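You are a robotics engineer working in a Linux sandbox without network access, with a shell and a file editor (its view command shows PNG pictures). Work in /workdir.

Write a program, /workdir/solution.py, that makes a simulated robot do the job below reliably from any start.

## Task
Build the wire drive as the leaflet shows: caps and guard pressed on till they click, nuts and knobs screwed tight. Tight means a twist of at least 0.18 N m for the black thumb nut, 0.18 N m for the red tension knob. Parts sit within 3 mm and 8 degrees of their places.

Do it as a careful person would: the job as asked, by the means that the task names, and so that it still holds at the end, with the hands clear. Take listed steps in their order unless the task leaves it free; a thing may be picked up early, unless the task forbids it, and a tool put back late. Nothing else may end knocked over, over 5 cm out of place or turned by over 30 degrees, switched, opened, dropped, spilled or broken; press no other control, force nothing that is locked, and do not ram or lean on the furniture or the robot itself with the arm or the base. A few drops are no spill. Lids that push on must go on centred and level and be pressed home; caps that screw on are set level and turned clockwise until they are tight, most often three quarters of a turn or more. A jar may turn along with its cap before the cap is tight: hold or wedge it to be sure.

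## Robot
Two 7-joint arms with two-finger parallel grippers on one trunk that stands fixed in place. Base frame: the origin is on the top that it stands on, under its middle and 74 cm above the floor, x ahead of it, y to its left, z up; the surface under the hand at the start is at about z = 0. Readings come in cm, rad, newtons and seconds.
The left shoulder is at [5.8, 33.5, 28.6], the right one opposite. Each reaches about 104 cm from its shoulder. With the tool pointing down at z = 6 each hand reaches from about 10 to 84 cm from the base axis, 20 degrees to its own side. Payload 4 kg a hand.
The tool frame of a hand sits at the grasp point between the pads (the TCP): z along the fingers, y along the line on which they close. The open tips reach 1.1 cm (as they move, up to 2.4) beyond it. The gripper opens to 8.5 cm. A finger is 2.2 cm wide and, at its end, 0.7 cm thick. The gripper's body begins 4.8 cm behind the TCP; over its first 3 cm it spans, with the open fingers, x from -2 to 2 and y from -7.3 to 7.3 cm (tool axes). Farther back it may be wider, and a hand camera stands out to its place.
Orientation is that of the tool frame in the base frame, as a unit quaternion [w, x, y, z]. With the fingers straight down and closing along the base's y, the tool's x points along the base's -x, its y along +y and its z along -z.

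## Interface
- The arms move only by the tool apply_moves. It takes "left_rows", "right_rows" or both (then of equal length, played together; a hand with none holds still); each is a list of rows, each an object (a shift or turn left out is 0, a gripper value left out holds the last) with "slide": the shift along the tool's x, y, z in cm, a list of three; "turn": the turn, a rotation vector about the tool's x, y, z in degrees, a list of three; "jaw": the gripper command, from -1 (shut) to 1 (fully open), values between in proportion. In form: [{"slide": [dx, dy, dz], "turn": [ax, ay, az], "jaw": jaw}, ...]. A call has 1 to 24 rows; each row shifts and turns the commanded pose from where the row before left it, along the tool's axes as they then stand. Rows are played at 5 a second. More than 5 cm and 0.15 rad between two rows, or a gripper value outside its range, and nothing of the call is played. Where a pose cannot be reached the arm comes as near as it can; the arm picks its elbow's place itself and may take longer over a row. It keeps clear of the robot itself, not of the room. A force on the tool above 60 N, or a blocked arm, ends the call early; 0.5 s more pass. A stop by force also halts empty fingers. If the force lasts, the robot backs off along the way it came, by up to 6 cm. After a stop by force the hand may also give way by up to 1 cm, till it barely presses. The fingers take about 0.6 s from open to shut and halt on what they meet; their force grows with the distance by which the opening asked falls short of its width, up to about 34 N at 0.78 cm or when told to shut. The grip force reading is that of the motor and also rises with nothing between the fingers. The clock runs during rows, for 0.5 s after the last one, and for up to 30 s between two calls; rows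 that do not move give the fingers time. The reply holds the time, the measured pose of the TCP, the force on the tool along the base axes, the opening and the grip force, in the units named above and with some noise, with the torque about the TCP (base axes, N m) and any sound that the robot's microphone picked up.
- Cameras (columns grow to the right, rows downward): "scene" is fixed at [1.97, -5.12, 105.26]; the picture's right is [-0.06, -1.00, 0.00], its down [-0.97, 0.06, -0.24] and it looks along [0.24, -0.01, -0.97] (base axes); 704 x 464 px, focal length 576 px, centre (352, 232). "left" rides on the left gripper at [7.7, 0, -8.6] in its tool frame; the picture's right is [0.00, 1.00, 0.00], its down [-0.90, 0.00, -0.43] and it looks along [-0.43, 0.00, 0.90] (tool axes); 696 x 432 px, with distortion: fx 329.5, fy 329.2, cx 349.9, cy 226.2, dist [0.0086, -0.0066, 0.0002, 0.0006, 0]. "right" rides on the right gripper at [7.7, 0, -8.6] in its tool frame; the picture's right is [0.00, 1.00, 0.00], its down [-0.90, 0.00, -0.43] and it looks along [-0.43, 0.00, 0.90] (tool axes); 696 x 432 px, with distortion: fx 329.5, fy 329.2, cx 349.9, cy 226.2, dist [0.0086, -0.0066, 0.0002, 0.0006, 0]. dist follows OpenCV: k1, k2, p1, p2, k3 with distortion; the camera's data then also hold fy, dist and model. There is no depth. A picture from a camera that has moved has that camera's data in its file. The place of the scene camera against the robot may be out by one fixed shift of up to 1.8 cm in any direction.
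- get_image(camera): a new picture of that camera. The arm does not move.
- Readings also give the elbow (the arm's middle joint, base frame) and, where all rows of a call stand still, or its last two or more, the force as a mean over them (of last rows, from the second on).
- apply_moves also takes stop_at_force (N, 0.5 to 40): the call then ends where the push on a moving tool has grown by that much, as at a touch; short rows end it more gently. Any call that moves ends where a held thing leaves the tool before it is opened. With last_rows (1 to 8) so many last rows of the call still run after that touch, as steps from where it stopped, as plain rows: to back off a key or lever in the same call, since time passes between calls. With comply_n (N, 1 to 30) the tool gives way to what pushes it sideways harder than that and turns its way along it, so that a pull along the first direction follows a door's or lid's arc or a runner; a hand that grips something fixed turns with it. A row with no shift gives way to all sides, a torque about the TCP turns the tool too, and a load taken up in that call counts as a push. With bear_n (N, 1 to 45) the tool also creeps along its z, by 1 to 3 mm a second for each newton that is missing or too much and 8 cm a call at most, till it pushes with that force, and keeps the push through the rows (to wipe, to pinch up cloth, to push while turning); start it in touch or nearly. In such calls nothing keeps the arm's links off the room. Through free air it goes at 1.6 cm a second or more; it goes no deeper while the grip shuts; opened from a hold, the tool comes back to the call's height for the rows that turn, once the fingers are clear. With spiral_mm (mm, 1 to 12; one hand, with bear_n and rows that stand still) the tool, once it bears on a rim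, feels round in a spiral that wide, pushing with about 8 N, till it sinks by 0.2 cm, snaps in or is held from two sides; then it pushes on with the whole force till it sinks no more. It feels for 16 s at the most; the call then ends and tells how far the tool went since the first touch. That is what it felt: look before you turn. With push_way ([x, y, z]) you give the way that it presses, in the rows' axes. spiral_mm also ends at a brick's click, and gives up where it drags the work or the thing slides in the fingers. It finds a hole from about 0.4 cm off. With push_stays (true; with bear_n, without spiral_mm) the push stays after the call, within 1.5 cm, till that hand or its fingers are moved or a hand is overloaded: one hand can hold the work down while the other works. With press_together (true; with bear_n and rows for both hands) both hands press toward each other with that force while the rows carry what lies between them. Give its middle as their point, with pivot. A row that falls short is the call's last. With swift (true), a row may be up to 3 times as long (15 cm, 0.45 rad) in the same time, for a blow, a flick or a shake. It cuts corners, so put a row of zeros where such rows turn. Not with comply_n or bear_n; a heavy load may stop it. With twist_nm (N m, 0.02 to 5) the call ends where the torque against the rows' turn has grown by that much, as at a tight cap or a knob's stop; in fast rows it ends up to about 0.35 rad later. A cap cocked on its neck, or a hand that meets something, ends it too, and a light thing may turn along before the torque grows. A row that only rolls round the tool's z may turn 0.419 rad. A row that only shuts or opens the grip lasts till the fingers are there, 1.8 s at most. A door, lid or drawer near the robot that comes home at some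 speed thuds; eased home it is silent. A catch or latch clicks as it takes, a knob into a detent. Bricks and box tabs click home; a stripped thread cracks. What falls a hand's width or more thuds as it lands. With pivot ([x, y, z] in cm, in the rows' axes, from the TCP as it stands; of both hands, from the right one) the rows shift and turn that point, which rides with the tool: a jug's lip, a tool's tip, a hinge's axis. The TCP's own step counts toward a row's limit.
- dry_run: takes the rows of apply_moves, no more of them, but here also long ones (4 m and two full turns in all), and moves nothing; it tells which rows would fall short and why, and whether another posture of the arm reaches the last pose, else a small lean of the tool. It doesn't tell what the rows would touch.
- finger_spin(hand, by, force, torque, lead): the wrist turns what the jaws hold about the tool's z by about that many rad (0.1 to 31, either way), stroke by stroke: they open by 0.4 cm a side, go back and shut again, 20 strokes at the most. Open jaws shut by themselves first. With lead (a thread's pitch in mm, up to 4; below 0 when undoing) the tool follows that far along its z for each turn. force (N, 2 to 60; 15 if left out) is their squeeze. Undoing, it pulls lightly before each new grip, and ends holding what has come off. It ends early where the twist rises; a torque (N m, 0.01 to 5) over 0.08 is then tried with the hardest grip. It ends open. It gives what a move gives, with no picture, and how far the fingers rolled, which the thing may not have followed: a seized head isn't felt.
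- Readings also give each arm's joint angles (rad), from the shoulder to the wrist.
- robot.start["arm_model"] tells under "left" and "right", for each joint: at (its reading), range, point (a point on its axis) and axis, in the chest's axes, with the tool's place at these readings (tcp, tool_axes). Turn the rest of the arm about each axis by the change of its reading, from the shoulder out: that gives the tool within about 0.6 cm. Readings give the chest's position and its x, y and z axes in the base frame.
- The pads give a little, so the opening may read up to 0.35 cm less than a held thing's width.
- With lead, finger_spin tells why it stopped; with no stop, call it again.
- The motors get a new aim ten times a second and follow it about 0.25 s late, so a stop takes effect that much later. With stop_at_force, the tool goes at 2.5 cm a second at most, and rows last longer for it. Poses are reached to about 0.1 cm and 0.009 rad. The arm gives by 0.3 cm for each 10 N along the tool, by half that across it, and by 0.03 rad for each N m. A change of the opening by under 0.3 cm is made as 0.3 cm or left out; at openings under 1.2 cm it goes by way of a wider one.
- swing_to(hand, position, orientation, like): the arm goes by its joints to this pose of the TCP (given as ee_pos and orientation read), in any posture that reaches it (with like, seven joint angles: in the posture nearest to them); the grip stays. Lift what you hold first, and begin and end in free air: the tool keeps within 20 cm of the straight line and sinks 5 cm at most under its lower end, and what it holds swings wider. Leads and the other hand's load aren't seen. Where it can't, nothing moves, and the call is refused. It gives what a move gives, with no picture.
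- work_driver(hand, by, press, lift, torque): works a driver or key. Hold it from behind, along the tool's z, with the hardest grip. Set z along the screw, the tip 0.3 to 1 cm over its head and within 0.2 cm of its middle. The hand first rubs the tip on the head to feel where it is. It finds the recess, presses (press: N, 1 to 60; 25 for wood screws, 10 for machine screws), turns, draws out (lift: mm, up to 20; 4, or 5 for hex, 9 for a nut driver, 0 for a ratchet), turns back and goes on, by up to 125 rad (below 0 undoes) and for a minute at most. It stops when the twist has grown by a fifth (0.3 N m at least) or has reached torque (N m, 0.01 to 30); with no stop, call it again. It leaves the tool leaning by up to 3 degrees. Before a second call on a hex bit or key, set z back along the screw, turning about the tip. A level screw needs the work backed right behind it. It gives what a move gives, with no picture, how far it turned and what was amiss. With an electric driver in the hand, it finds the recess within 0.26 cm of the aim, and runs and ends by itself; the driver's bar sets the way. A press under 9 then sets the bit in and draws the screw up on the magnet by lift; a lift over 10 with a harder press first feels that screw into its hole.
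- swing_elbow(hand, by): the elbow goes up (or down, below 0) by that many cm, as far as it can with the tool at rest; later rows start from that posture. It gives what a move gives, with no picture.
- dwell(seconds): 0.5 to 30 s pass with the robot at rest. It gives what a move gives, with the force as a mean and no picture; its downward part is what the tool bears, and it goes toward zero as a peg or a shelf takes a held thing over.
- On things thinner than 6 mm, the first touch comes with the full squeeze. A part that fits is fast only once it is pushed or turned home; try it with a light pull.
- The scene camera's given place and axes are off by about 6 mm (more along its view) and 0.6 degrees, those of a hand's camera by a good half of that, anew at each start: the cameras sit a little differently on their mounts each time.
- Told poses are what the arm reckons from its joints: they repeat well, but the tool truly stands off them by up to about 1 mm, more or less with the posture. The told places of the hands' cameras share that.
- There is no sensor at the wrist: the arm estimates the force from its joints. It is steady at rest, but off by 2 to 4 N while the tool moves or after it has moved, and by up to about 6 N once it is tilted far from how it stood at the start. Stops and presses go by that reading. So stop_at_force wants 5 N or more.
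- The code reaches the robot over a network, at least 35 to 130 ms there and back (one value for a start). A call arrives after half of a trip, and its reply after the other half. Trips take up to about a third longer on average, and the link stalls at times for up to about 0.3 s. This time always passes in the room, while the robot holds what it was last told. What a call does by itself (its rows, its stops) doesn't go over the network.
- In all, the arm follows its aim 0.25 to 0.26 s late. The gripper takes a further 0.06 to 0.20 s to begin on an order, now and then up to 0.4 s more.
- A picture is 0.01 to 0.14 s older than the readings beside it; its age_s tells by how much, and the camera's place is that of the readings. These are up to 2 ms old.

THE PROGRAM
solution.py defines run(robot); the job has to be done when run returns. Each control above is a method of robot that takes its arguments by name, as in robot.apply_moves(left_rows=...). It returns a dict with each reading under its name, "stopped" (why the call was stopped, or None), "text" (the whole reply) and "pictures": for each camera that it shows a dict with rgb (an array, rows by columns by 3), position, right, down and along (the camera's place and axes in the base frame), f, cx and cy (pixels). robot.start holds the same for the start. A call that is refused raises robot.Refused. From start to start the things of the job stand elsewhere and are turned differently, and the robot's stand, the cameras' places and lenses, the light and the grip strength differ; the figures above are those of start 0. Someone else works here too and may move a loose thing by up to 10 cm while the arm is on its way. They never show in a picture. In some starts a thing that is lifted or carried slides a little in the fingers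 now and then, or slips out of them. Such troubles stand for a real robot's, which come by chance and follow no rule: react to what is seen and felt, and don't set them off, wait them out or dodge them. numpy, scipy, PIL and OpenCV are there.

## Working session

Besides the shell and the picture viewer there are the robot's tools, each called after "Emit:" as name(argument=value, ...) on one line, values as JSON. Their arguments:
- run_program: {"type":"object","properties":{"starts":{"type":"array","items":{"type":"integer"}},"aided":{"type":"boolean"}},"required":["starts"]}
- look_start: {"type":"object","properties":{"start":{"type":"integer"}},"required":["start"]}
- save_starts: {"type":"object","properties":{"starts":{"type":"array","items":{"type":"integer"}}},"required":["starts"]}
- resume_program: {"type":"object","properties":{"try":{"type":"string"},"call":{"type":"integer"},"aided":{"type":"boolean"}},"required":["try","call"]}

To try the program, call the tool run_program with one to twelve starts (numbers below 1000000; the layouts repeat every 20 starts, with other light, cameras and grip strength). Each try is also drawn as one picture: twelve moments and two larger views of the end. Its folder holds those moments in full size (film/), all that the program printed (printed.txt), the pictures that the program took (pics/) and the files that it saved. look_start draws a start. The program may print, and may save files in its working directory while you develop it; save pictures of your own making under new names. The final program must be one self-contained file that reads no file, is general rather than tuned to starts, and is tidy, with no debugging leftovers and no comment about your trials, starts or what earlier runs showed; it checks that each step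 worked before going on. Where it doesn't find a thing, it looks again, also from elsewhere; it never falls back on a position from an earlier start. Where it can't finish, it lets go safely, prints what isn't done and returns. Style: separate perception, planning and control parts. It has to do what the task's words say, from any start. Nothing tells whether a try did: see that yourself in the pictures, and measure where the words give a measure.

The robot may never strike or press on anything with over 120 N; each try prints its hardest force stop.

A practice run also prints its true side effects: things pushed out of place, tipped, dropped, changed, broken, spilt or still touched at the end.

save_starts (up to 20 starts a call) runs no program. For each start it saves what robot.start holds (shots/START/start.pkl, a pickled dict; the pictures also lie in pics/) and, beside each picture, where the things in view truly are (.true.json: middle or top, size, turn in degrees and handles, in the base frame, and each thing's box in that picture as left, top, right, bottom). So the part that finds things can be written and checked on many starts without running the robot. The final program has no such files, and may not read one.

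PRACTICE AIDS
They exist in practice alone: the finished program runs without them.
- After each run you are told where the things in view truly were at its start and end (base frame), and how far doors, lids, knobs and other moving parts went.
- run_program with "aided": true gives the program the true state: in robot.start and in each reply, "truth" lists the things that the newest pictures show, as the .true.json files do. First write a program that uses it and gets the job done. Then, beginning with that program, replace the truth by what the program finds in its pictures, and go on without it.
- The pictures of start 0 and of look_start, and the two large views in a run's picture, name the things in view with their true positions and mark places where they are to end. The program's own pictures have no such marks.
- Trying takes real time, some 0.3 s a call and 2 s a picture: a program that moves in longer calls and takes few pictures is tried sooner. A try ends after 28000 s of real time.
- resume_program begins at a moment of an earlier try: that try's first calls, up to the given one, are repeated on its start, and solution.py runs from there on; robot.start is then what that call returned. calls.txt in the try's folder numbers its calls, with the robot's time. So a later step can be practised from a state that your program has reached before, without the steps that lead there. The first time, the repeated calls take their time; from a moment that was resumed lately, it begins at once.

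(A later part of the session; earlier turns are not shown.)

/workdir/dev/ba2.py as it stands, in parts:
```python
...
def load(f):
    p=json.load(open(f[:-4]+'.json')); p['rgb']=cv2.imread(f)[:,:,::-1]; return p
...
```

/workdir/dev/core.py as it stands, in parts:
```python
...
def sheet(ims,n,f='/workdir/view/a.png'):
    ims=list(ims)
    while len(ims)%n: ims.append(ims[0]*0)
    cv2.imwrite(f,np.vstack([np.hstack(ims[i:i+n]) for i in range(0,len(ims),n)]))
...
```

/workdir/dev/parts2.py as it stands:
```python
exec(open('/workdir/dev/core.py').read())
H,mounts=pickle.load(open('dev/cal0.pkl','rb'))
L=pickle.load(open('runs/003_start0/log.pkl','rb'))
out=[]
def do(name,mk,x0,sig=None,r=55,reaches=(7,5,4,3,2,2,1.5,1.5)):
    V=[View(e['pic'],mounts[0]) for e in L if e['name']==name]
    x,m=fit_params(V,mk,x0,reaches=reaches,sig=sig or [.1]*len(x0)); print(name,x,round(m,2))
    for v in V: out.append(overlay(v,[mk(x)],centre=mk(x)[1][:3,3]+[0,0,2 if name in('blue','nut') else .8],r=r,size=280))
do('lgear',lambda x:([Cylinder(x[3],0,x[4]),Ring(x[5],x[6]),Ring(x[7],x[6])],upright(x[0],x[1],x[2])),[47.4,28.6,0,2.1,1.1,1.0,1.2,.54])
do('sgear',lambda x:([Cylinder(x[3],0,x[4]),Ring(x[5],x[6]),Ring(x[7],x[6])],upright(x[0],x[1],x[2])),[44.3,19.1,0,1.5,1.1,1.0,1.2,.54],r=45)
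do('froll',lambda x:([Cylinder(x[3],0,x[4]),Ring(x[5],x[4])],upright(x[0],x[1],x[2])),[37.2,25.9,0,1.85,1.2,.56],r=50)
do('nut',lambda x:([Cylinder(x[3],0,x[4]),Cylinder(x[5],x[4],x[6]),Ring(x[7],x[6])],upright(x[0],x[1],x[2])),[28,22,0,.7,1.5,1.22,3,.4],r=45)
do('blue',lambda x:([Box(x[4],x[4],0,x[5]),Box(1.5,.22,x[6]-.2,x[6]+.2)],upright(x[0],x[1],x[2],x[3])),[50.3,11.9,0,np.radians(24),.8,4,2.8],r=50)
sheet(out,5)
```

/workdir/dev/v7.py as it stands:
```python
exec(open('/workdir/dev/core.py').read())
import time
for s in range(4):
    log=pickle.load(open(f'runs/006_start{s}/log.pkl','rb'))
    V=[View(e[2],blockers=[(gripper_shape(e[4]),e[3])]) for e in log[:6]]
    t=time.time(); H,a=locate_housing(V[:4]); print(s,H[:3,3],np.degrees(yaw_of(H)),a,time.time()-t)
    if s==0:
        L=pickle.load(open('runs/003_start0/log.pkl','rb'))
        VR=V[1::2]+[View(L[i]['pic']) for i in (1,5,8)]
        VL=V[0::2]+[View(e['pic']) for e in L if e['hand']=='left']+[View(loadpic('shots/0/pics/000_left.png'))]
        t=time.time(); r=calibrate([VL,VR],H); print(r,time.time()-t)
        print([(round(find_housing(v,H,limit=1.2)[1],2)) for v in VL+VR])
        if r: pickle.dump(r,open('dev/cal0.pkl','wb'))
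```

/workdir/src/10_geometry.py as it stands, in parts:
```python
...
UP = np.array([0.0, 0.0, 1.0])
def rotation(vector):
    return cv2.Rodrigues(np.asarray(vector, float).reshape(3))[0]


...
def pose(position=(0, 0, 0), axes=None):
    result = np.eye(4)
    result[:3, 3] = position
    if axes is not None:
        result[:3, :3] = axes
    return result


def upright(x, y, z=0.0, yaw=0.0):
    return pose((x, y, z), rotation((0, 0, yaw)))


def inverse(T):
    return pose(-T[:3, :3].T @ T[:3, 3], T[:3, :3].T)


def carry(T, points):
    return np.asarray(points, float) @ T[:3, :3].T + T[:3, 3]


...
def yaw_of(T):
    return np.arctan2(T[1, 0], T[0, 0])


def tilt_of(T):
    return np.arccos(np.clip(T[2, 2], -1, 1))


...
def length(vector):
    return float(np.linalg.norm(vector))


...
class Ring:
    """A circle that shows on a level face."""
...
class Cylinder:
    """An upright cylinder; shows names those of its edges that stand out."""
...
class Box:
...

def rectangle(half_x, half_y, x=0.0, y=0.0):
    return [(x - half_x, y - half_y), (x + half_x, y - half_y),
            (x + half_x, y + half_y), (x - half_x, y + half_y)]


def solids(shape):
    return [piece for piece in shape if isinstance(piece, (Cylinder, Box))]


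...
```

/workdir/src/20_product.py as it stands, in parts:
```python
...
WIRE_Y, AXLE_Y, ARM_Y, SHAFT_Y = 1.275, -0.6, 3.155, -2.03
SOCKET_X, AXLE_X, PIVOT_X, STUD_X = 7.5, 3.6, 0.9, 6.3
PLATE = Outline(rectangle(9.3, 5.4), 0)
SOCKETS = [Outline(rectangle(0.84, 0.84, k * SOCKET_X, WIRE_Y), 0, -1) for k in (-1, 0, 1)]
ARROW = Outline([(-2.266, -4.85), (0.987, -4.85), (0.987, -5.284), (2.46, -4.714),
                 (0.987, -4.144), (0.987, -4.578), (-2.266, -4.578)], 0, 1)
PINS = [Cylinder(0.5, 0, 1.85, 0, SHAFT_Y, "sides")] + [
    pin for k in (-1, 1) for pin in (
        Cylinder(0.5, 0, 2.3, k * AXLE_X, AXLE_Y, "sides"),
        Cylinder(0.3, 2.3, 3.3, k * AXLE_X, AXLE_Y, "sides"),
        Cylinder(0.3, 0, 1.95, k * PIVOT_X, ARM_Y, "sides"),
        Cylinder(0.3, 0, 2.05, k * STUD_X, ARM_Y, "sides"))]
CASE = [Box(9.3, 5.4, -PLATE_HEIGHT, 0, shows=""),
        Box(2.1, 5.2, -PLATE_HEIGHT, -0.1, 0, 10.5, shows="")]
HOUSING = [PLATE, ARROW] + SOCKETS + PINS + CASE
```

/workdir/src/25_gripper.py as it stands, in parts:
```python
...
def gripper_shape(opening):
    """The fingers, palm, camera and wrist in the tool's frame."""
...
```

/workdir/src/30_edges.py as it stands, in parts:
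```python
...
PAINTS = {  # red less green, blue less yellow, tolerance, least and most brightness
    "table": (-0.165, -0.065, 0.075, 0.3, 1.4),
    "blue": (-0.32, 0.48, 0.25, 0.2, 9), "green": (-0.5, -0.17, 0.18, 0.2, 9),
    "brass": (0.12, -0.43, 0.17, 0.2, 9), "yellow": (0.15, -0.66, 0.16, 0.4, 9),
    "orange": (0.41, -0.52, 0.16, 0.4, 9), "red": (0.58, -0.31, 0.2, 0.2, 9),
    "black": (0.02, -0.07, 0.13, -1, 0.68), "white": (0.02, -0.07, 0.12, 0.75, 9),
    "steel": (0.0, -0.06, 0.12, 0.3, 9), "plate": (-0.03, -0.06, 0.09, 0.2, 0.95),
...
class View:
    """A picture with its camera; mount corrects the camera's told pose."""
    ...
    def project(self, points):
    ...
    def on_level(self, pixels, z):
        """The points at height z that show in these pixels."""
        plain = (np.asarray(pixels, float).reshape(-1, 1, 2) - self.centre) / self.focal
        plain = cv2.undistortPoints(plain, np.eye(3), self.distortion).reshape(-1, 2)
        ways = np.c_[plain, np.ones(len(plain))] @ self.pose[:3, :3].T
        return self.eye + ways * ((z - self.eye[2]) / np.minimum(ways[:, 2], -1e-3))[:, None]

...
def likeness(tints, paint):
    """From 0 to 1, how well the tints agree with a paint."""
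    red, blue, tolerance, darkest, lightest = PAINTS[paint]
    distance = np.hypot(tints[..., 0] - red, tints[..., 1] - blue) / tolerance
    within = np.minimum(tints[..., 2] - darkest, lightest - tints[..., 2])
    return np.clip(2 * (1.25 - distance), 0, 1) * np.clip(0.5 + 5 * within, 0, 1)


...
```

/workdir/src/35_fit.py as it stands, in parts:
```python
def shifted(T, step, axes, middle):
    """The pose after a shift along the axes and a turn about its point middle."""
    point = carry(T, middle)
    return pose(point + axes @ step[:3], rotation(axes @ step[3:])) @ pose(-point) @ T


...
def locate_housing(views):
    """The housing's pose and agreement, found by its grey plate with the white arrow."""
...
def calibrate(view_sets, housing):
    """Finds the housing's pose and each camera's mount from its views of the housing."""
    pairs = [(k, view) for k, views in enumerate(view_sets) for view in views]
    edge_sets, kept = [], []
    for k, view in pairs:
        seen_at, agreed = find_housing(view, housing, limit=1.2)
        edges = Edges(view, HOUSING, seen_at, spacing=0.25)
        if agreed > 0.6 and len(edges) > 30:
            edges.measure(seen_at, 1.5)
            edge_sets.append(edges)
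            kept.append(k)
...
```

View /workdir/view/a.png

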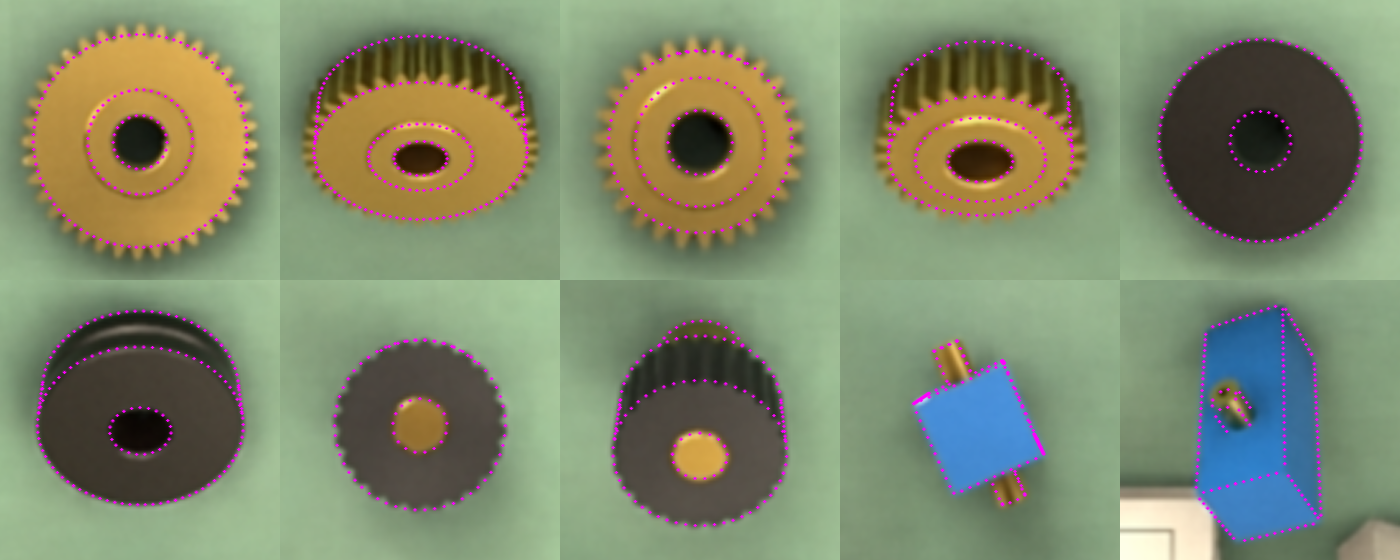

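```bash
cd /workdir; python3 - <<'EOF'
s=open('src/35_fit.py').read()
s=s.replace('''    pairs = [(k, view) for k''','''    housing = upright(housing[0, 3], housing[1, 3], PLATE_HEIGHT, yaw_of(housing))
    pairs = [(k, view) for k''')
open('src/35_fit.py','w').write(s)
EOF
python3 dev/v7.py | head -6 | tail -3; python3 dev/parts2.py
```

```text
       [ 0.   ,  0.   ,  1.   ,  4.396],
       [ 0.   ,  0.   ,  0.   ,  1.   ]]), array([[ 0.064,  0.183,  0.138, -0.009, -0.002, -0.   ],
       [-0.359, -0.433,  0.351,  0.001, -0.001,  0.002]])) 1.4504854679107666
lgear [47.267 28.605  0.055  2.167  1.214  1.     1.2    0.54 ] 0.42
sgear [44.17  19.031  0.068  1.691  1.069  1.061  1.122  0.526] 0.39
froll [37.11  25.81   0.104  1.838  1.078  0.539] 0.14
nut [27.872 21.871  0.049  0.772  1.599  1.281  2.976  0.405] 0.3
blue [50.111 11.754  0.166  0.415  0.801  3.875  2.783] 0.24
```

```bash
cd /workdir; python3 - <<'EOF'
s=open('src/10_geometry.py').read()
s=s.replace("def rectangle(half_x","def rectangle(half_x")
open('src/10_geometry.py','w').write(s)
s=open('src/20_product.py').read()
s=s[:s.index("HOUSING = ")]+'''HOUSING = [PLATE, ARROW] + SOCKETS + PINS + CASE


@dataclass(eq=False)
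class Kind:
    """A kind of part.

    The jaws take it where it is grip_width wide, with the fingertips between
    the two grip_heights above its underside. It looks the same after a turn
    by period (0 if round). falls lists the other ways in which it can rest, as
    the turn of its axis from the vertical and the direction of that turn.
    """
    name: str
    shape: list
    paint: str
    grip_width: float
    grip_heights: tuple
    period: float = 0.0
    falls: tuple = ()
    fastening: str = "loose"

    @cached_property
    def hull(self):
        return np.concatenate([piece.hull() for piece in solids(self.shape)])

    @cached_property
    def height(self):
        return self.hull[:, 2].max()

    @cached_property
    def middle(self):
        return UP * self.height / 2

    def resting(self, x, y, axes):
        """The pose with these axes, on the bench, with the middle over x and y."""
        offset = axes @ self.middle
        return pose((x - offset[0], y - offset[1], -(self.hull @ axes[2]).min()), axes)


def guide(colour):
    shape = [Box(0.8, 0.8, 0, 4.0, paint=colour)]
    shape += [Box(0.35, 0.2, 2.58, 2.98, x, 0, "", "brass") for x in (-1.15, 1.15)]
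    return Kind(f"{colour} wire guide", shape, colour, 1.6, (2.0, 3.3), np.pi,
                ((90, 90), (76, 0), (180, 0)))


def gear(size, radius):
    shape = [Cylinder(radius, 0, 1.12, shows="top sides", paint="brass"),
             Ring(1.03, 1.16), Ring(0.54, 1.16, paint="hole")]
    return Kind(f"{size} gear", shape, "brass", 2 * radius, (0.15, 0.6), falls=((90, 0),))


def cap(name, paint, radius, rim, top_radius, top):
    shape = [Cylinder(radius, 0, rim, paint=paint),
             Cylinder(top_radius, rim, top, shows="top", paint=paint)]
    return Kind(name, shape, paint, 2 * radius, (0.15, 0.55), falls=((90, 0), (180, 0)),
                fastening="click")


BLUE_GUIDE, WHITE_GUIDE, GREEN_GUIDE = guide("blue"), guide("white"), guide("green")
SMALL_GEAR, LARGE_GEAR = gear("small", 1.6), gear("large", 2.2)
PRESSURE_ARM = Kind(
    "pressure arm",
    [Box(3.5, 0.9, 0, 1.15, paint="steel"), Cylinder(0.5, 1.15, 3.05, shows="sides", paint="steel"),
     Ring(0.35, 1.15, -2.7, 0, "hole"), Ring(0.35, 1.15, 2.7, 0, "hole")],
    "steel", 1.0, (1.35, 1.8), np.pi, ((90, 90), (115, 90)))
FEED_ROLL = Kind(
    "grooved feed roll", [Cylinder(1.85, 0, 1.15, paint="black"), Ring(0.55, 1.15, paint="hole")],
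    "black", 3.7, (0.15, 0.6), falls=((90, 0),))
PRESSURE_ROLL = Kind(
    "pressure roll",
    [Cylinder(1.83, 0, 1.12, shows="top sides", paint="steel"), Ring(1.39, 1.12, paint="red"),
     Ring(0.86, 1.12, paint="steel"), Ring(0.56, 1.12, paint="hole")],
    "red", 3.7, (0.15, 0.7), falls=((90, 0),))
GUARD = cap("gear guard", "yellow", 1.5, 1.07, 1.2, 1.38)
AXLE_CAP = cap("axle cap", "orange", 0.85, 1.03, 0.7, 1.2)
THUMB_NUT = Kind(
    "black thumb nut",
    [Cylinder(0.75, 0, 1.58, paint="brass"), Cylinder(1.26, 1.58, 3.0, paint="black"),
     Ring(0.4, 3.0, paint="brass")],
    "black", 2.5, (1.6, 2.0), falls=((72, 0), (180, 0)), fastening="screw")
KNOB = Kind(
    "red tension knob",
    [Cylinder(0.7, 0, 1.16, paint="brass"), Cylinder(0.7, 1.16, 2.79, shows="sides", paint="red"),
     Cylinder(1.27, 2.79, 4.18, paint="red")],
    "red", 2.5, (2.75, 3.2), falls=((79, 0), (180, 0)), fastening="screw")


@dataclass(eq=False)
class Seat:
    """A part's place on the housing, and its height where it first meets its pin or socket."""
    kind: Kind
    x: float
    y: float
    z: float
    entry: float


SEATS = (
    [Seat(BLUE_GUIDE, -SOCKET_X, WIRE_Y, -1.0, 0), Seat(WHITE_GUIDE, 0, WIRE_Y, -1.0, 0),
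     Seat(GREEN_GUIDE, SOCKET_X, WIRE_Y, -1.0, 0), Seat(SMALL_GEAR, 0, SHAFT_Y, 0, 1.9)]
    + [Seat(kind, k * x, y, z, entry)
       for kind, x, y, z, entry in ((LARGE_GEAR, AXLE_X, AXLE_Y, 0, 2.3),
                                    (PRESSURE_ARM, AXLE_X, ARM_Y, 0, 2.05),
                                    (FEED_ROLL, AXLE_X, AXLE_Y, 1.16, 2.3),
                                    (PRESSURE_ROLL, AXLE_X, ARM_Y, 1.15, 3.1))
       for k in (-1, 1)]
    + [Seat(GUARD, 0, SHAFT_Y, 1.16, 1.9)]
    + [Seat(kind, k * x, y, z, entry)
       for kind, x, y, z, entry in ((AXLE_CAP, AXLE_X, ARM_Y, 2.3, 3.1),
                                    (THUMB_NUT, AXLE_X, AXLE_Y, 2.31, 3.3),
                                    (KNOB, STUD_X, ARM_Y, 1.15, 2.05))
       for k in (-1, 1)])
KINDS = list(dict.fromkeys(seat.kind for seat in SEATS))

'''
open('src/20_product.py','w').write(s)
s=open('src/30_edges.py').read()
s=s.replace('"white": (0.02, -0.07, 0.12, 0.75, 9)','"white": (0.01, -0.07, 0.12, 0.6, 9)')
open('src/30_edges.py','w').write(s)
EOF
cat > src/40_detect.py <<'EOF'

MIRRORING = ("steel", "brass")      # their upright faces show the bench's colour


@dataclass(eq=False)
class Sighting:
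    kind: Kind
    pose: np.ndarray
    score: float = 1.0

    @property
    def middle(self):
        return carry(self.pose, self.kind.middle)

    @property
    def body(self):
        return self.kind.shape, self.pose


def fill_hull(canvas, pixels, value):
    hull = cv2.convexHull(np.int32(np.round(np.clip(pixels, -3000, 3000) * 8)))
    cv2.fillConvexPoly(canvas, hull, value, shift=3)


def covered(view, bodies, margin):
    """The pixels that the bodies take up, with a margin in pixels."""
    canvas = np.zeros(view.image.shape[:2], np.uint8)
    for shape, T in view.blockers + list(bodies):
        for piece in solids(shape):
            points = carry(T, piece.hull())
            if ((points - view.eye) @ view.pose[:3, 2]).min() > 0.5:
                fill_hull(canvas, view.project(points), 1)
    return cv2.dilate(canvas, np.ones((2 * margin + 1,) * 2, np.uint8))


class Patch:
    """A part of a view at a millimetre to the pixel, to hold drawn parts against."""
    SIZE = 110
    CODES = {paint: code for code, paint in enumerate(PAINTS, 2)}

    def __init__(self, view, pixel, blind):
        self.view, self.pixel = view, np.asarray(pixel, float)
        depth = (view.on_level(pixel, 1.0)[0] - view.eye) @ view.pose[:3, 2]
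        self.zoom = 10 * depth / view.focal[0]
        warp = np.c_[self.zoom * np.eye(2), self.SIZE / 2 - self.zoom * self.pixel]
        tints = cv2.warpAffine(view.tints, warp, (self.SIZE,) * 2)
        self.open = cv2.warpAffine(blind, warp, (self.SIZE,) * 2, borderValue=1) == 0
        self.likeness = {paint: likeness(tints, paint) for paint in PAINTS}

    def draw(self, kind, T):
        """A picture of paint codes; 1 marks faces of no certain colour."""
        canvas = np.zeros((self.SIZE,) * 2, np.uint8)
        eye = carry(inverse(T), self.view.eye)
        layers = sorted(solids(kind.shape), key=lambda piece: -length(piece.hull().mean(0) - eye))
        layers += [piece for piece in kind.shape
                   if isinstance(piece, Ring) and piece.paint and eye[2] > piece.z]
        for piece in layers:
            points = carry(T, piece.hull())
            pixels = (self.view.project(points) - self.pixel) * self.zoom + self.SIZE / 2
            if piece.paint in MIRRORING and not isinstance(piece, Ring):
                fill_hull(canvas, pixels, 1)
                pixels = pixels[points[:, 2] >= points[:, 2].mean()]
            fill_hull(canvas, pixels, self.CODES[piece.paint])
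        return canvas

    def score(self, kind, T):
        """From 0 to 1: the part's paints are there, and bare bench is around them."""
        canvas = self.draw(kind, T)
        inside = np.uint8(canvas > 0)
        if (self.open & (inside > 0)).sum() < 0.6 * inside.sum():
            return 0.0
        total = weight = 0.0
        for paint in {piece.paint for piece in kind.shape if piece.paint}:
            area = self.open & (canvas == self.CODES[paint])
            if area.any():
                total += np.sqrt(area.sum()) * self.likeness[paint][area].mean()
                weight += np.sqrt(area.sum())
        distance = cv2.distanceTransform(1 - inside, cv2.DIST_L2, 3)
        near = 0.8 + 1.2 * self.zoom
        around = self.open & (distance > near) & (distance < near + 3.5)
        if not weight or not around.any():
            return 0.0
        return float(total / weight * self.likeness["table"][around].mean())

    def centred(self, kind, axes):
        """The resting pose with these axes whose main paint is centred on the patch."""
        x, y, _ = self.view.on_level(self.pixel, 1.0)[0]
        moments = cv2.moments(np.uint8(
            self.draw(kind, kind.resting(x, y, axes)) == self.CODES[kind.paint]))
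        if not moments["m00"]:
            return kind.resting(x, y, axes)
        off = np.array([moments["m10"], moments["m01"]]) / moments["m00"] - self.SIZE / 2
        drawn = self.view.on_level(self.pixel + off / self.zoom, 1.5)[0]
        dx, dy, _ = self.view.on_level(self.pixel, 1.5)[0] - drawn
        return kind.resting(x + dx, y + dy, axes)

    def best(self, kind, fallen):
        """The likeliest sighting of a kind, standing or else fallen."""
        if fallen:
            rests = [rotation((0, 0, yaw)) @ rotation((0, np.radians(tilt), 0))
                     @ rotation((0, 0, np.radians(side)))
                     for tilt, side in kind.falls
                     for yaw in np.arange(0, 2 * np.pi if tilt < 180 else kind.period + 0.01, 0.26)]
        else:
            rests = [rotation((0, 0, yaw)) for yaw in np.arange(0, kind.period + 0.01, 0.17)]
        poses = [self.centred(kind, axes) for axes in rests]
        T = max(poses, key=lambda T: self.score(kind, T))
        score = self.score(kind, T)
        for size in (0.2, 0.1, 0.05) if score > 0.25 else ():
            for way in np.r_[np.eye(6)[[0, 1, 5]], -np.eye(6)[[0, 1, 5]]] * (1, 1, 1, 1, 1, 0.5):
                other = shifted(T, size * way, np.eye(3), kind.middle)
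                if (better := self.score(kind, other)) > score:
                    T, score = other, better
        return Sighting(kind, T, score)


def find_parts(view, bodies, kinds=KINDS, near=None):
    """The loose parts that a view shows on the bench, apart from the known bodies."""
    blind = covered(view, bodies, 2)
    sightings = []
    for paint in {kind.paint for kind in kinds}:
        mask = np.uint8((likeness(view.tints, paint) > 0.5) & (blind == 0))
        mask = cv2.morphologyEx(mask, cv2.MORPH_CLOSE, np.ones((3, 3), np.uint8))
        _, _, stats, pixels = cv2.connectedComponentsWithStats(mask)
        for stat, pixel in zip(stats[1:], pixels[1:]):
            point = view.on_level(pixel, 1.0)[0]
            area = stat[cv2.CC_STAT_AREA] * ((point - view.eye) @ view.pose[:3, 2] / view.focal[0]) ** 2
            if (not 0.9 < area < 35 or length(point - view.eye) > 75
                    or near is not None and length(point[:2] - near[0][:2]) > near[1]):
                continue
            patch = Patch(view, pixel, blind)
            if patch.likeness["table"][patch.open].mean() < 0.3:
                continue
            for kind in (kind for kind in kinds if kind.paint == paint):
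                sightings.append(patch.best(kind, False))
                if sightings[-1].score < 0.8:
                    sightings.append(patch.best(kind, True))
                    sightings[-1].score -= 0.04
    kept = []
    for sighting in sorted(sightings, key=lambda s: -s.score):
        if sighting.score > 0.45 and all(length(sighting.middle - other.middle) > 2.2 for other in kept):
            kept.append(sighting)
    return kept

EOF
cat > dev/v9.py <<'EOF'
exec(open('/workdir/dev/core.py').read())
import time
for s in range(4):
    log=pickle.load(open(f'runs/006_start{s}/log.pkl','rb'))
    V=[View(e[2],blockers=[(gripper_shape(e[4]),e[3])]) for e in log[:6]]
    H,a=locate_housing(V[2:4]); H[2,3]=4.4; t=time.time(); groups=[]
    for i,v in enumerate(V):
        for g in find_parts(v,[(CASE+PINS,H)]):
            for G in groups:
                if length(G[0][1].middle-g.middle)<2.5: G.append((i,g)); break
            else: groups.append([(i,g)])
    print('start',s,len(groups),round(time.time()-t,1))
    T=json.load(open(f'shots/{s}/pics/000_scene.true.json'))['things']
    for G in groups:
        m=np.mean([g.middle for _,g in G],0); t=[t for t in T if length(np.array(t['centre'])-m)<2.5]
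        names={g.kind.name+('*' if tilt_of(g.pose)>.5 else '') for _,g in G}
        if s==0 or len(names)>1 or not t or len(G)<2 or max(g.score for _,g in G)<.8: print(' ',np.round(m,1),t[0]['name'] if t else None,names,' '.join(f"{g.score:.2f}"+(f"{g.kind.name[:3]}{np.degrees(tilt_of(g.pose)):.0f}" if len(names)>1 else '') for _,g in G))
EOF
python3 dev/v9.py
```

```text
start 0 30 12.0
  [37.5 25.7  0.8] grooved feed roll {'black thumb nut', 'grooved feed roll'} 0.96gro0 0.86gro0 0.76gro0 0.54bla0 0.89gro0
  [18.5 13.1  0.9] grooved feed roll {'grooved feed roll*', 'pressure arm*', 'black thumb nut', 'grooved feed roll'} 0.91gro0 0.76gro0 0.75gro90 0.48pre90 0.72gro0 0.66bla0 0.77gro0
  [28.2 22.   1.5] black thumb nut {'black thumb nut'} 0.87 0.58 0.64
  [34.7 18.5  1.5] None {'black thumb nut'} 0.85 0.49 0.68 0.79
  [21.5  4.9  1.1] large gear {'large gear', 'large gear*'} 0.75lar0 0.62lar90 0.72lar0 0.68lar90 0.71lar0 0.46lar0
  [26.7 30.7  2. ] green wire guide {'green wire guide', 'green wire guide*'} 0.72gre180 0.65gre0 0.72gre180
  [4.9 9.1 1.1] None {'pressure arm*'} 0.60
  [4.3 1.4 1.1] None {'pressure arm*'} 0.52
  [ 34.3 -33.3   1.5] pressure arm {'pressure arm'} 0.88 0.79 0.79
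  [25.7 -5.2  1.1] None {'pressure arm*'} 0.82 0.81
  [ 22.6 -37.6   1. ] gear guard {'gear guard', 'small gear*'} 0.76gea0 0.80sma90 0.62gea0
  [ 35.2 -45.5   0.6] None {'axle cap'} 0.75 0.65 0.68
  [ 24.8 -50.7   0.6] axle cap {'axle cap'} 0.70 0.56 0.56
  [ 32.1 -23.5   0.6] pressure roll {'pressure roll'} 0.67
  [ 2.9 -1.   1.1] None {'pressure arm*'} 0.55
  [57.8 14.7  2. ] white wire guide {'white wire guide'} 0.87 0.58
  [28.7 43.9  1.1] None {'pressure arm*'} 0.81
  [48.1 28.5  0.6] large gear {'large gear'} 0.70 0.73
  [44.7 18.9  1.2] small gear {'small gear*', 'small gear'} 0.69sma0 0.71sma90 0.70sma90
  [ 45.1 -19.4   1.1] None {'red tension knob*'} 0.65 0.70 0.63
  [50.5 11.8  2. ] blue wire guide {'blue wire guide'} 0.65 0.73 0.74
  [19.9 -8.9  1.8] None {'grooved feed roll*'} 0.64
  [ 47.5 -16.8   2.1] None {'red tension knob'} 0.55
  [ 49.9 -40.6   1.5] pressure arm {'pressure arm'} 0.84 0.88
  [ 43.2 -32.3   1.1] red tension knob {'red tension knob*'} 0.61 0.62
  [57.6 12.3  1.1] None {'pressure arm*'} 0.76
  [23.4  7.1  2.2] None {'large gear*'} 0.72
  [23.  24.9  1.1] None {'pressure arm*'} 0.66
  [22.   2.5  2.2] None {'large gear*'} 0.49
  [23.7 -2.8  0.8] None {'white wire guide*'} 0.48
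start 1 33 12.8
  [33.1 16.5  1. ] grooved feed roll {'grooved feed roll*', 'grooved feed roll'} 0.91gro0 0.74gro0 0.79gro90
  [18.5 19.2  1.8] white wire guide {'pressure arm*', 'white wire guide'} 0.82whi0 0.86whi0 0.64whi0 0.74pre115
  [  8.9 -16.2   1.3] pressure arm {'pressure arm*', 'pressure arm'} 0.82pre0 0.46pre115
  [30.5  8.6  0.9] gear guard {'gear guard', 'small gear*'} 0.80gea0 0.83gea0 0.76sma90 0.70gea0 0.78gea0
  [22.2 36.6  1. ] large gear {'large gear', 'large gear*'} 0.74lar0 0.72lar0 0.71lar0 0.62lar90
  [26.  -1.5  1.1] None {'pressure arm*'} 0.72
  [35.8 24.   0.8] small gear {'small gear*', 'small gear'} 0.71sma0 0.65sma0 0.75sma90 0.67sma0
  [ 13.7 -11.2   0.6] axle cap {'axle cap'} 0.67 0.59 0.50
  [3.  1.4 1.1] None {'pressure arm*'} 0.58
  [ 1.7 47.9  1.1] None {'pressure arm*'} 0.55
  [ 33.  -46.4   1.1] None {'red tension knob*'} 0.76 0.70 0.72
  [ 36.8 -13.2   1.1] None {'pressure arm*'} 0.72 0.66
  [  3.  -53.1   1.1] None {'pressure arm*'} 0.71
  [ 25.9 -21.6   2. ] green wire guide {'green wire guide'} 0.71 0.61 0.48 0.69
  [ 38.4 -34.    0.6] pressure roll {'pressure roll'} 0.71 0.59
  [ 28.3 -38.    0.6] pressure roll {'pressure roll'} 0.69
  [ 37.8 -25.9   0.6] None {'axle cap'} 0.69 0.51 0.58 0.64
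  [ 3.7 -1.6  1.1] None {'pressure arm*'} 0.57
  [47.2 26.   1.5] None {'black thumb nut'} 0.82 0.81
  [45.3 13.9  1.2] large gear {'large gear', 'large gear*'} 0.73lar0 0.52lar90 0.74lar0 0.72lar0 0.61lar90
  [23.9 35.8  2.2] large gear {'large gear*'} 0.66
  [47.1 19.7  2. ] blue wire guide {'blue wire guide', 'blue wire guide*'} 0.65blu180 0.78blu0 0.73blu180
  [10.8 44.8  1.1] None {'pressure arm*'} 0.61
  [25.  39.9  1.1] None {'pressure arm*'} 0.48
  [ 45.  -42.1   1.1] red tension knob {'red tension knob*'} 0.72 0.73
  [ 27.3 -44.9   1.1] None {'pressure arm*'} 0.71
  [46.3 11.5  2.2] None {'large gear*'} 0.69
  [ 20.  -52.9   1.8] None {'grooved feed roll*'} 0.64
  [ -1.4 -14.5   1.1] None {'pressure arm*'} 0.48
  [ 7.6 24.8  1.1] None {'pressure arm*'} 0.47
start 2 36 13.8
  [23.2 39.6  1. ] grooved feed roll {'grooved feed roll*', 'grooved feed roll'} 0.94gro0 0.71gro90 0.88gro0
  [33.1 30.2  1.5] None {'black thumb nut'} 0.91 0.71 0.73
  [21.1  7.2  1.6] large gear {'large gear', 'small gear*', 'large gear*'} 0.83lar90 0.83lar90 0.60lar0 0.70sma90
  [ 20.3 -14.6   1.3] pressure arm {'white wire guide*', 'pressure arm*', 'pressure arm'} 0.77whi76 0.86pre0 0.88pre115 0.85pre90 0.80pre0
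  [38.7 44.8  2. ] green wire guide {'green wire guide', 'green wire guide*'} 0.76gre0 0.72gre180 0.62gre0
  [14.3  0.3  2.2] None {'large gear*'} 0.71
  [30.9 13.   1.1] None {'pressure arm*'} 0.68 0.86
  [14.  -2.4  1.3] small gear {'small gear*', 'small gear'} 0.66sma0 0.69sma90 0.59sma90 0.71sma90
  [ 3.7 53.4  2. ] None {'white wire guide'} 0.65
  [24.1 24.   1.1] large gear {'large gear', 'large gear*'} 0.62lar0 0.62lar0 0.61lar90 0.66lar0 0.76lar90 0.65lar0
  [3.5 1.5 1.1] None {'pressure arm*'} 0.56
  [40.9 23.9  0.9] grooved feed roll {'grooved feed roll*', 'grooved feed roll'} 0.55gro90 0.91gro0 0.84gro0 0.89gro0
  [37.3 11.   1.5] None {'pressure arm'} 0.47
  [ 36.3 -12.7   0.6] None {'axle cap'} 0.78 0.61 0.65 0.73
  [  2.8 -53.3   1.1] None {'pressure arm*'} 0.77
  [ 31.8 -25.    0.6] axle cap {'axle cap'} 0.72 0.54 0.62 0.68
  [ 26.3 -28.6   1.1] None {'red tension knob*'} 0.68 0.61 0.65 0.72
  [ 40.8 -28.2   1.4] pressure arm {'pressure arm*', 'pressure arm'} 0.68pre115 0.85pre0 0.87pre0
  [ 30.1 -18.9   0.6] pressure roll {'pressure roll'} 0.67
  [ 3.6 -1.5  1.1] None {'pressure arm*'} 0.55
  [26.6 -3.3  1.1] None {'pressure arm*'} 0.52
  [27.2 45.1  1.1] None {'pressure arm*'} 0.82
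  [48.2 34.3  2. ] white wire guide {'white wire guide*', 'white wire guide'} 0.79whi180 0.85whi0
  [ 46.1 -17.3   1.1] red tension knob {'red tension knob*'} 0.71 0.70 0.71
  [41.6 38.9  2. ] blue wire guide {'blue wire guide', 'blue wire guide*'} 0.70blu180 0.72blu0
  [21.6 51.9  1.2] None {'grooved feed roll*', 'grooved feed roll'} 0.67gro90 0.52gro0
  [ 45.8 -14.5   2.1] None {'red tension knob'} 0.56
  [ 27.  -25.2   2.1] None {'red tension knob'} 0.51
  [ 26.7 -45.3   1.1] None {'pressure arm*'} 0.79
  [25.2 21.1  2.2] None {'large gear*'} 0.76
  [ 56.  -22.5   0.6] pressure roll {'pressure roll'} 0.68 0.69
  [ 19.5 -53.4   1.8] None {'grooved feed roll*'} 0.65
  [41.7 21.7  1.5] grooved feed roll {'black thumb nut'} 0.57
  [23.3 -4.4  1.1] None {'pressure arm*'} 0.52
start 3 28 12.4
  [27.2 25.2  0.8] grooved feed roll {'pressure arm', 'grooved feed roll'} 0.94gro0 0.55gro0 0.59gro0 0.51pre0
  [12.9  5.1  0.6] grooved feed roll {'pressure arm*', 'grooved feed roll'} 0.82gro0 0.71gro0 0.54pre90 0.82gro0 0.45gro0
  [36.5 14.8  1.6] None {'white wire guide*', 'black thumb nut'} 0.82bla0 0.55whi180 0.65bla0 0.74bla0
  [28.3  9.   1.1] large gear {'large gear', 'large gear*'} 0.68lar0 0.55lar90 0.71lar0 0.60lar90 0.71lar0 0.69lar0
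  [25.8 16.5  2. ] green wire guide {'green wire guide'} 0.62 0.68 0.69
  [16.7 34.4  2. ] blue wire guide {'blue wire guide', 'blue wire guide*'} 0.59blu180 0.68blu0 0.62blu0
  [21.5 -5.8  0.8] pressure roll {'white wire guide*', 'pressure roll'} 0.50pre0 0.62pre0 0.55whi76
  [ 13.2 -19.4   1.1] gear guard {'gear guard', 'small gear*'} 0.72gea0 0.76sma90
  [ 34.6 -19.1   0.6] None {'axle cap'} 0.71 0.51 0.64
  [ 35.  -39.9   1.1] red tension knob {'red tension knob*'} 0.68 0.60 0.55
  [ 32.  -24.2   1.3] None {'red tension knob', 'red tension knob*'} 0.64red79 0.64red79 0.49red0 0.63red79 0.62red79
  [ 3.7 -1.8  1.1] None {'pressure arm*'} 0.57
  [ 44.6 -21.9   1.3] pressure arm {'pressure arm*', 'pressure arm'} 0.68pre90 0.81pre0 0.82pre0
  [51.6  0.3  0.6] axle cap {'axle cap'} 0.64 0.67
  [44.5 14.   1.4] large gear {'large gear', 'large gear*'} 0.64lar0 0.50lar90 0.73lar0 0.69lar90 0.71lar0 0.64lar90
  [ 19.4 -10.    1.2] None {'grooved feed roll*', 'grooved feed roll'} 0.62gro90 0.50gro0
  [57.1 25.3  1.4] small gear {'large gear*', 'small gear'} 0.61sma0 0.77lar90
  [19.3 40.6  1.1] None {'pressure arm*'} 0.45
  [29.7  7.6  2.2] None {'large gear*'} 0.70
  [ 33.6 -25.6   2.1] None {'red tension knob'} 0.52 0.57
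  [ 36.  -37.8   2.1] red tension knob {'red tension knob'} 0.50
  [21.4 22.9  1.1] None {'pressure arm*'} 0.72
  [29.1 10.9  2.2] large gear {'large gear*'} 0.72
  [14.2  6.7  1.5] grooved feed roll {'black thumb nut'} 0.66
  [14.2 14.7  1.2] None {'grooved feed roll*', 'grooved feed roll'} 0.64gro90 0.50gro0
```

```bash
cd /workdir
cat > dev/v10.py <<'EOF'
exec(open('/workdir/dev/core.py').read())
out=[]
for s,i in ((2,0),(2,3)):
    log=pickle.load(open(f'runs/006_start{s}/log.pkl','rb')); e=log[i]
    v=View(e[2],blockers=[(gripper_shape(e[4]),e[3])])
    im=np.clip(v.image,0,255).astype(np.uint8)[:,:,::-1].copy()
    m=np.stack([likeness(v.tints,'steel'),likeness(v.tints,'table')*.6,likeness(v.tints,'brass')],2)
    m=(m*255).astype(np.uint8); c=covered(v,[],2)>0; m[c]//=3
    out+=[im[:380,:],m[:380]]
sheet(out,2)
EOF
python3 dev/v10.py
```

```text
(no output)
```

View /workdir/view/a.png

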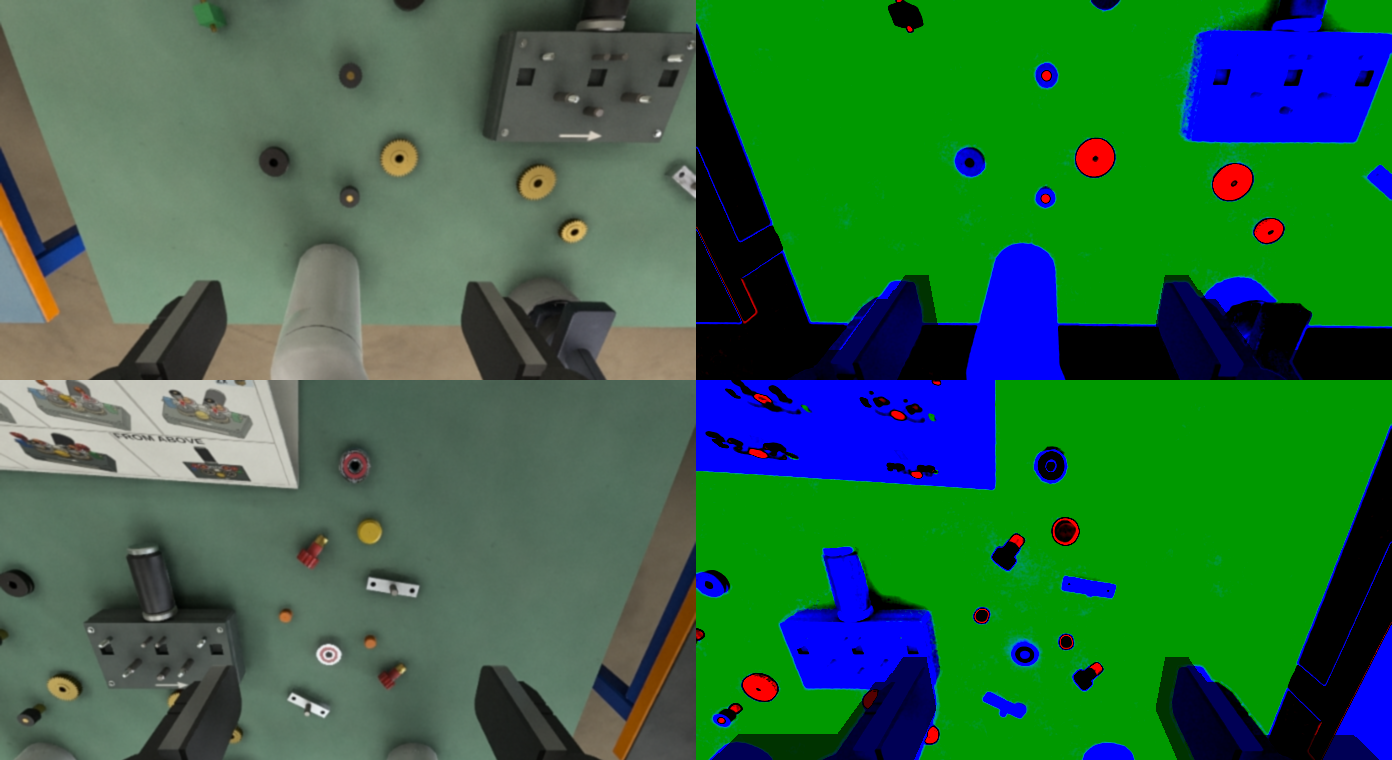

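```bash
cd /workdir && ls && wc -l src/*.py dev/*.py
```

```text
dev
pics
runs
shots
solution.py
src
start0
view
   14 src/00_head.py
  231 src/10_geometry.py
  138 src/20_product.py
   21 src/25_gripper.py
  138 src/30_edges.py
  139 src/35_fit.py
  144 src/40_detect.py
   69 src/50_reach.py
  124 src/60_hand.py
   62 dev/ba.py
   23 dev/ba2.py
   50 dev/core.py
   18 dev/geo.py
   39 dev/lib0.py
   29 dev/parts.py
   14 dev/parts2.py
   15 dev/pins.py
   18 dev/t_survey.py
   18 dev/v1.py
   10 dev/v10.py
   12 dev/v2.py
   21 dev/v3.py
    6 dev/v4.py
    9 dev/v5.py
   16 dev/v6.py
   13 dev/v7.py
   23 dev/v8.py
   17 dev/v9.py
 1431 total
```

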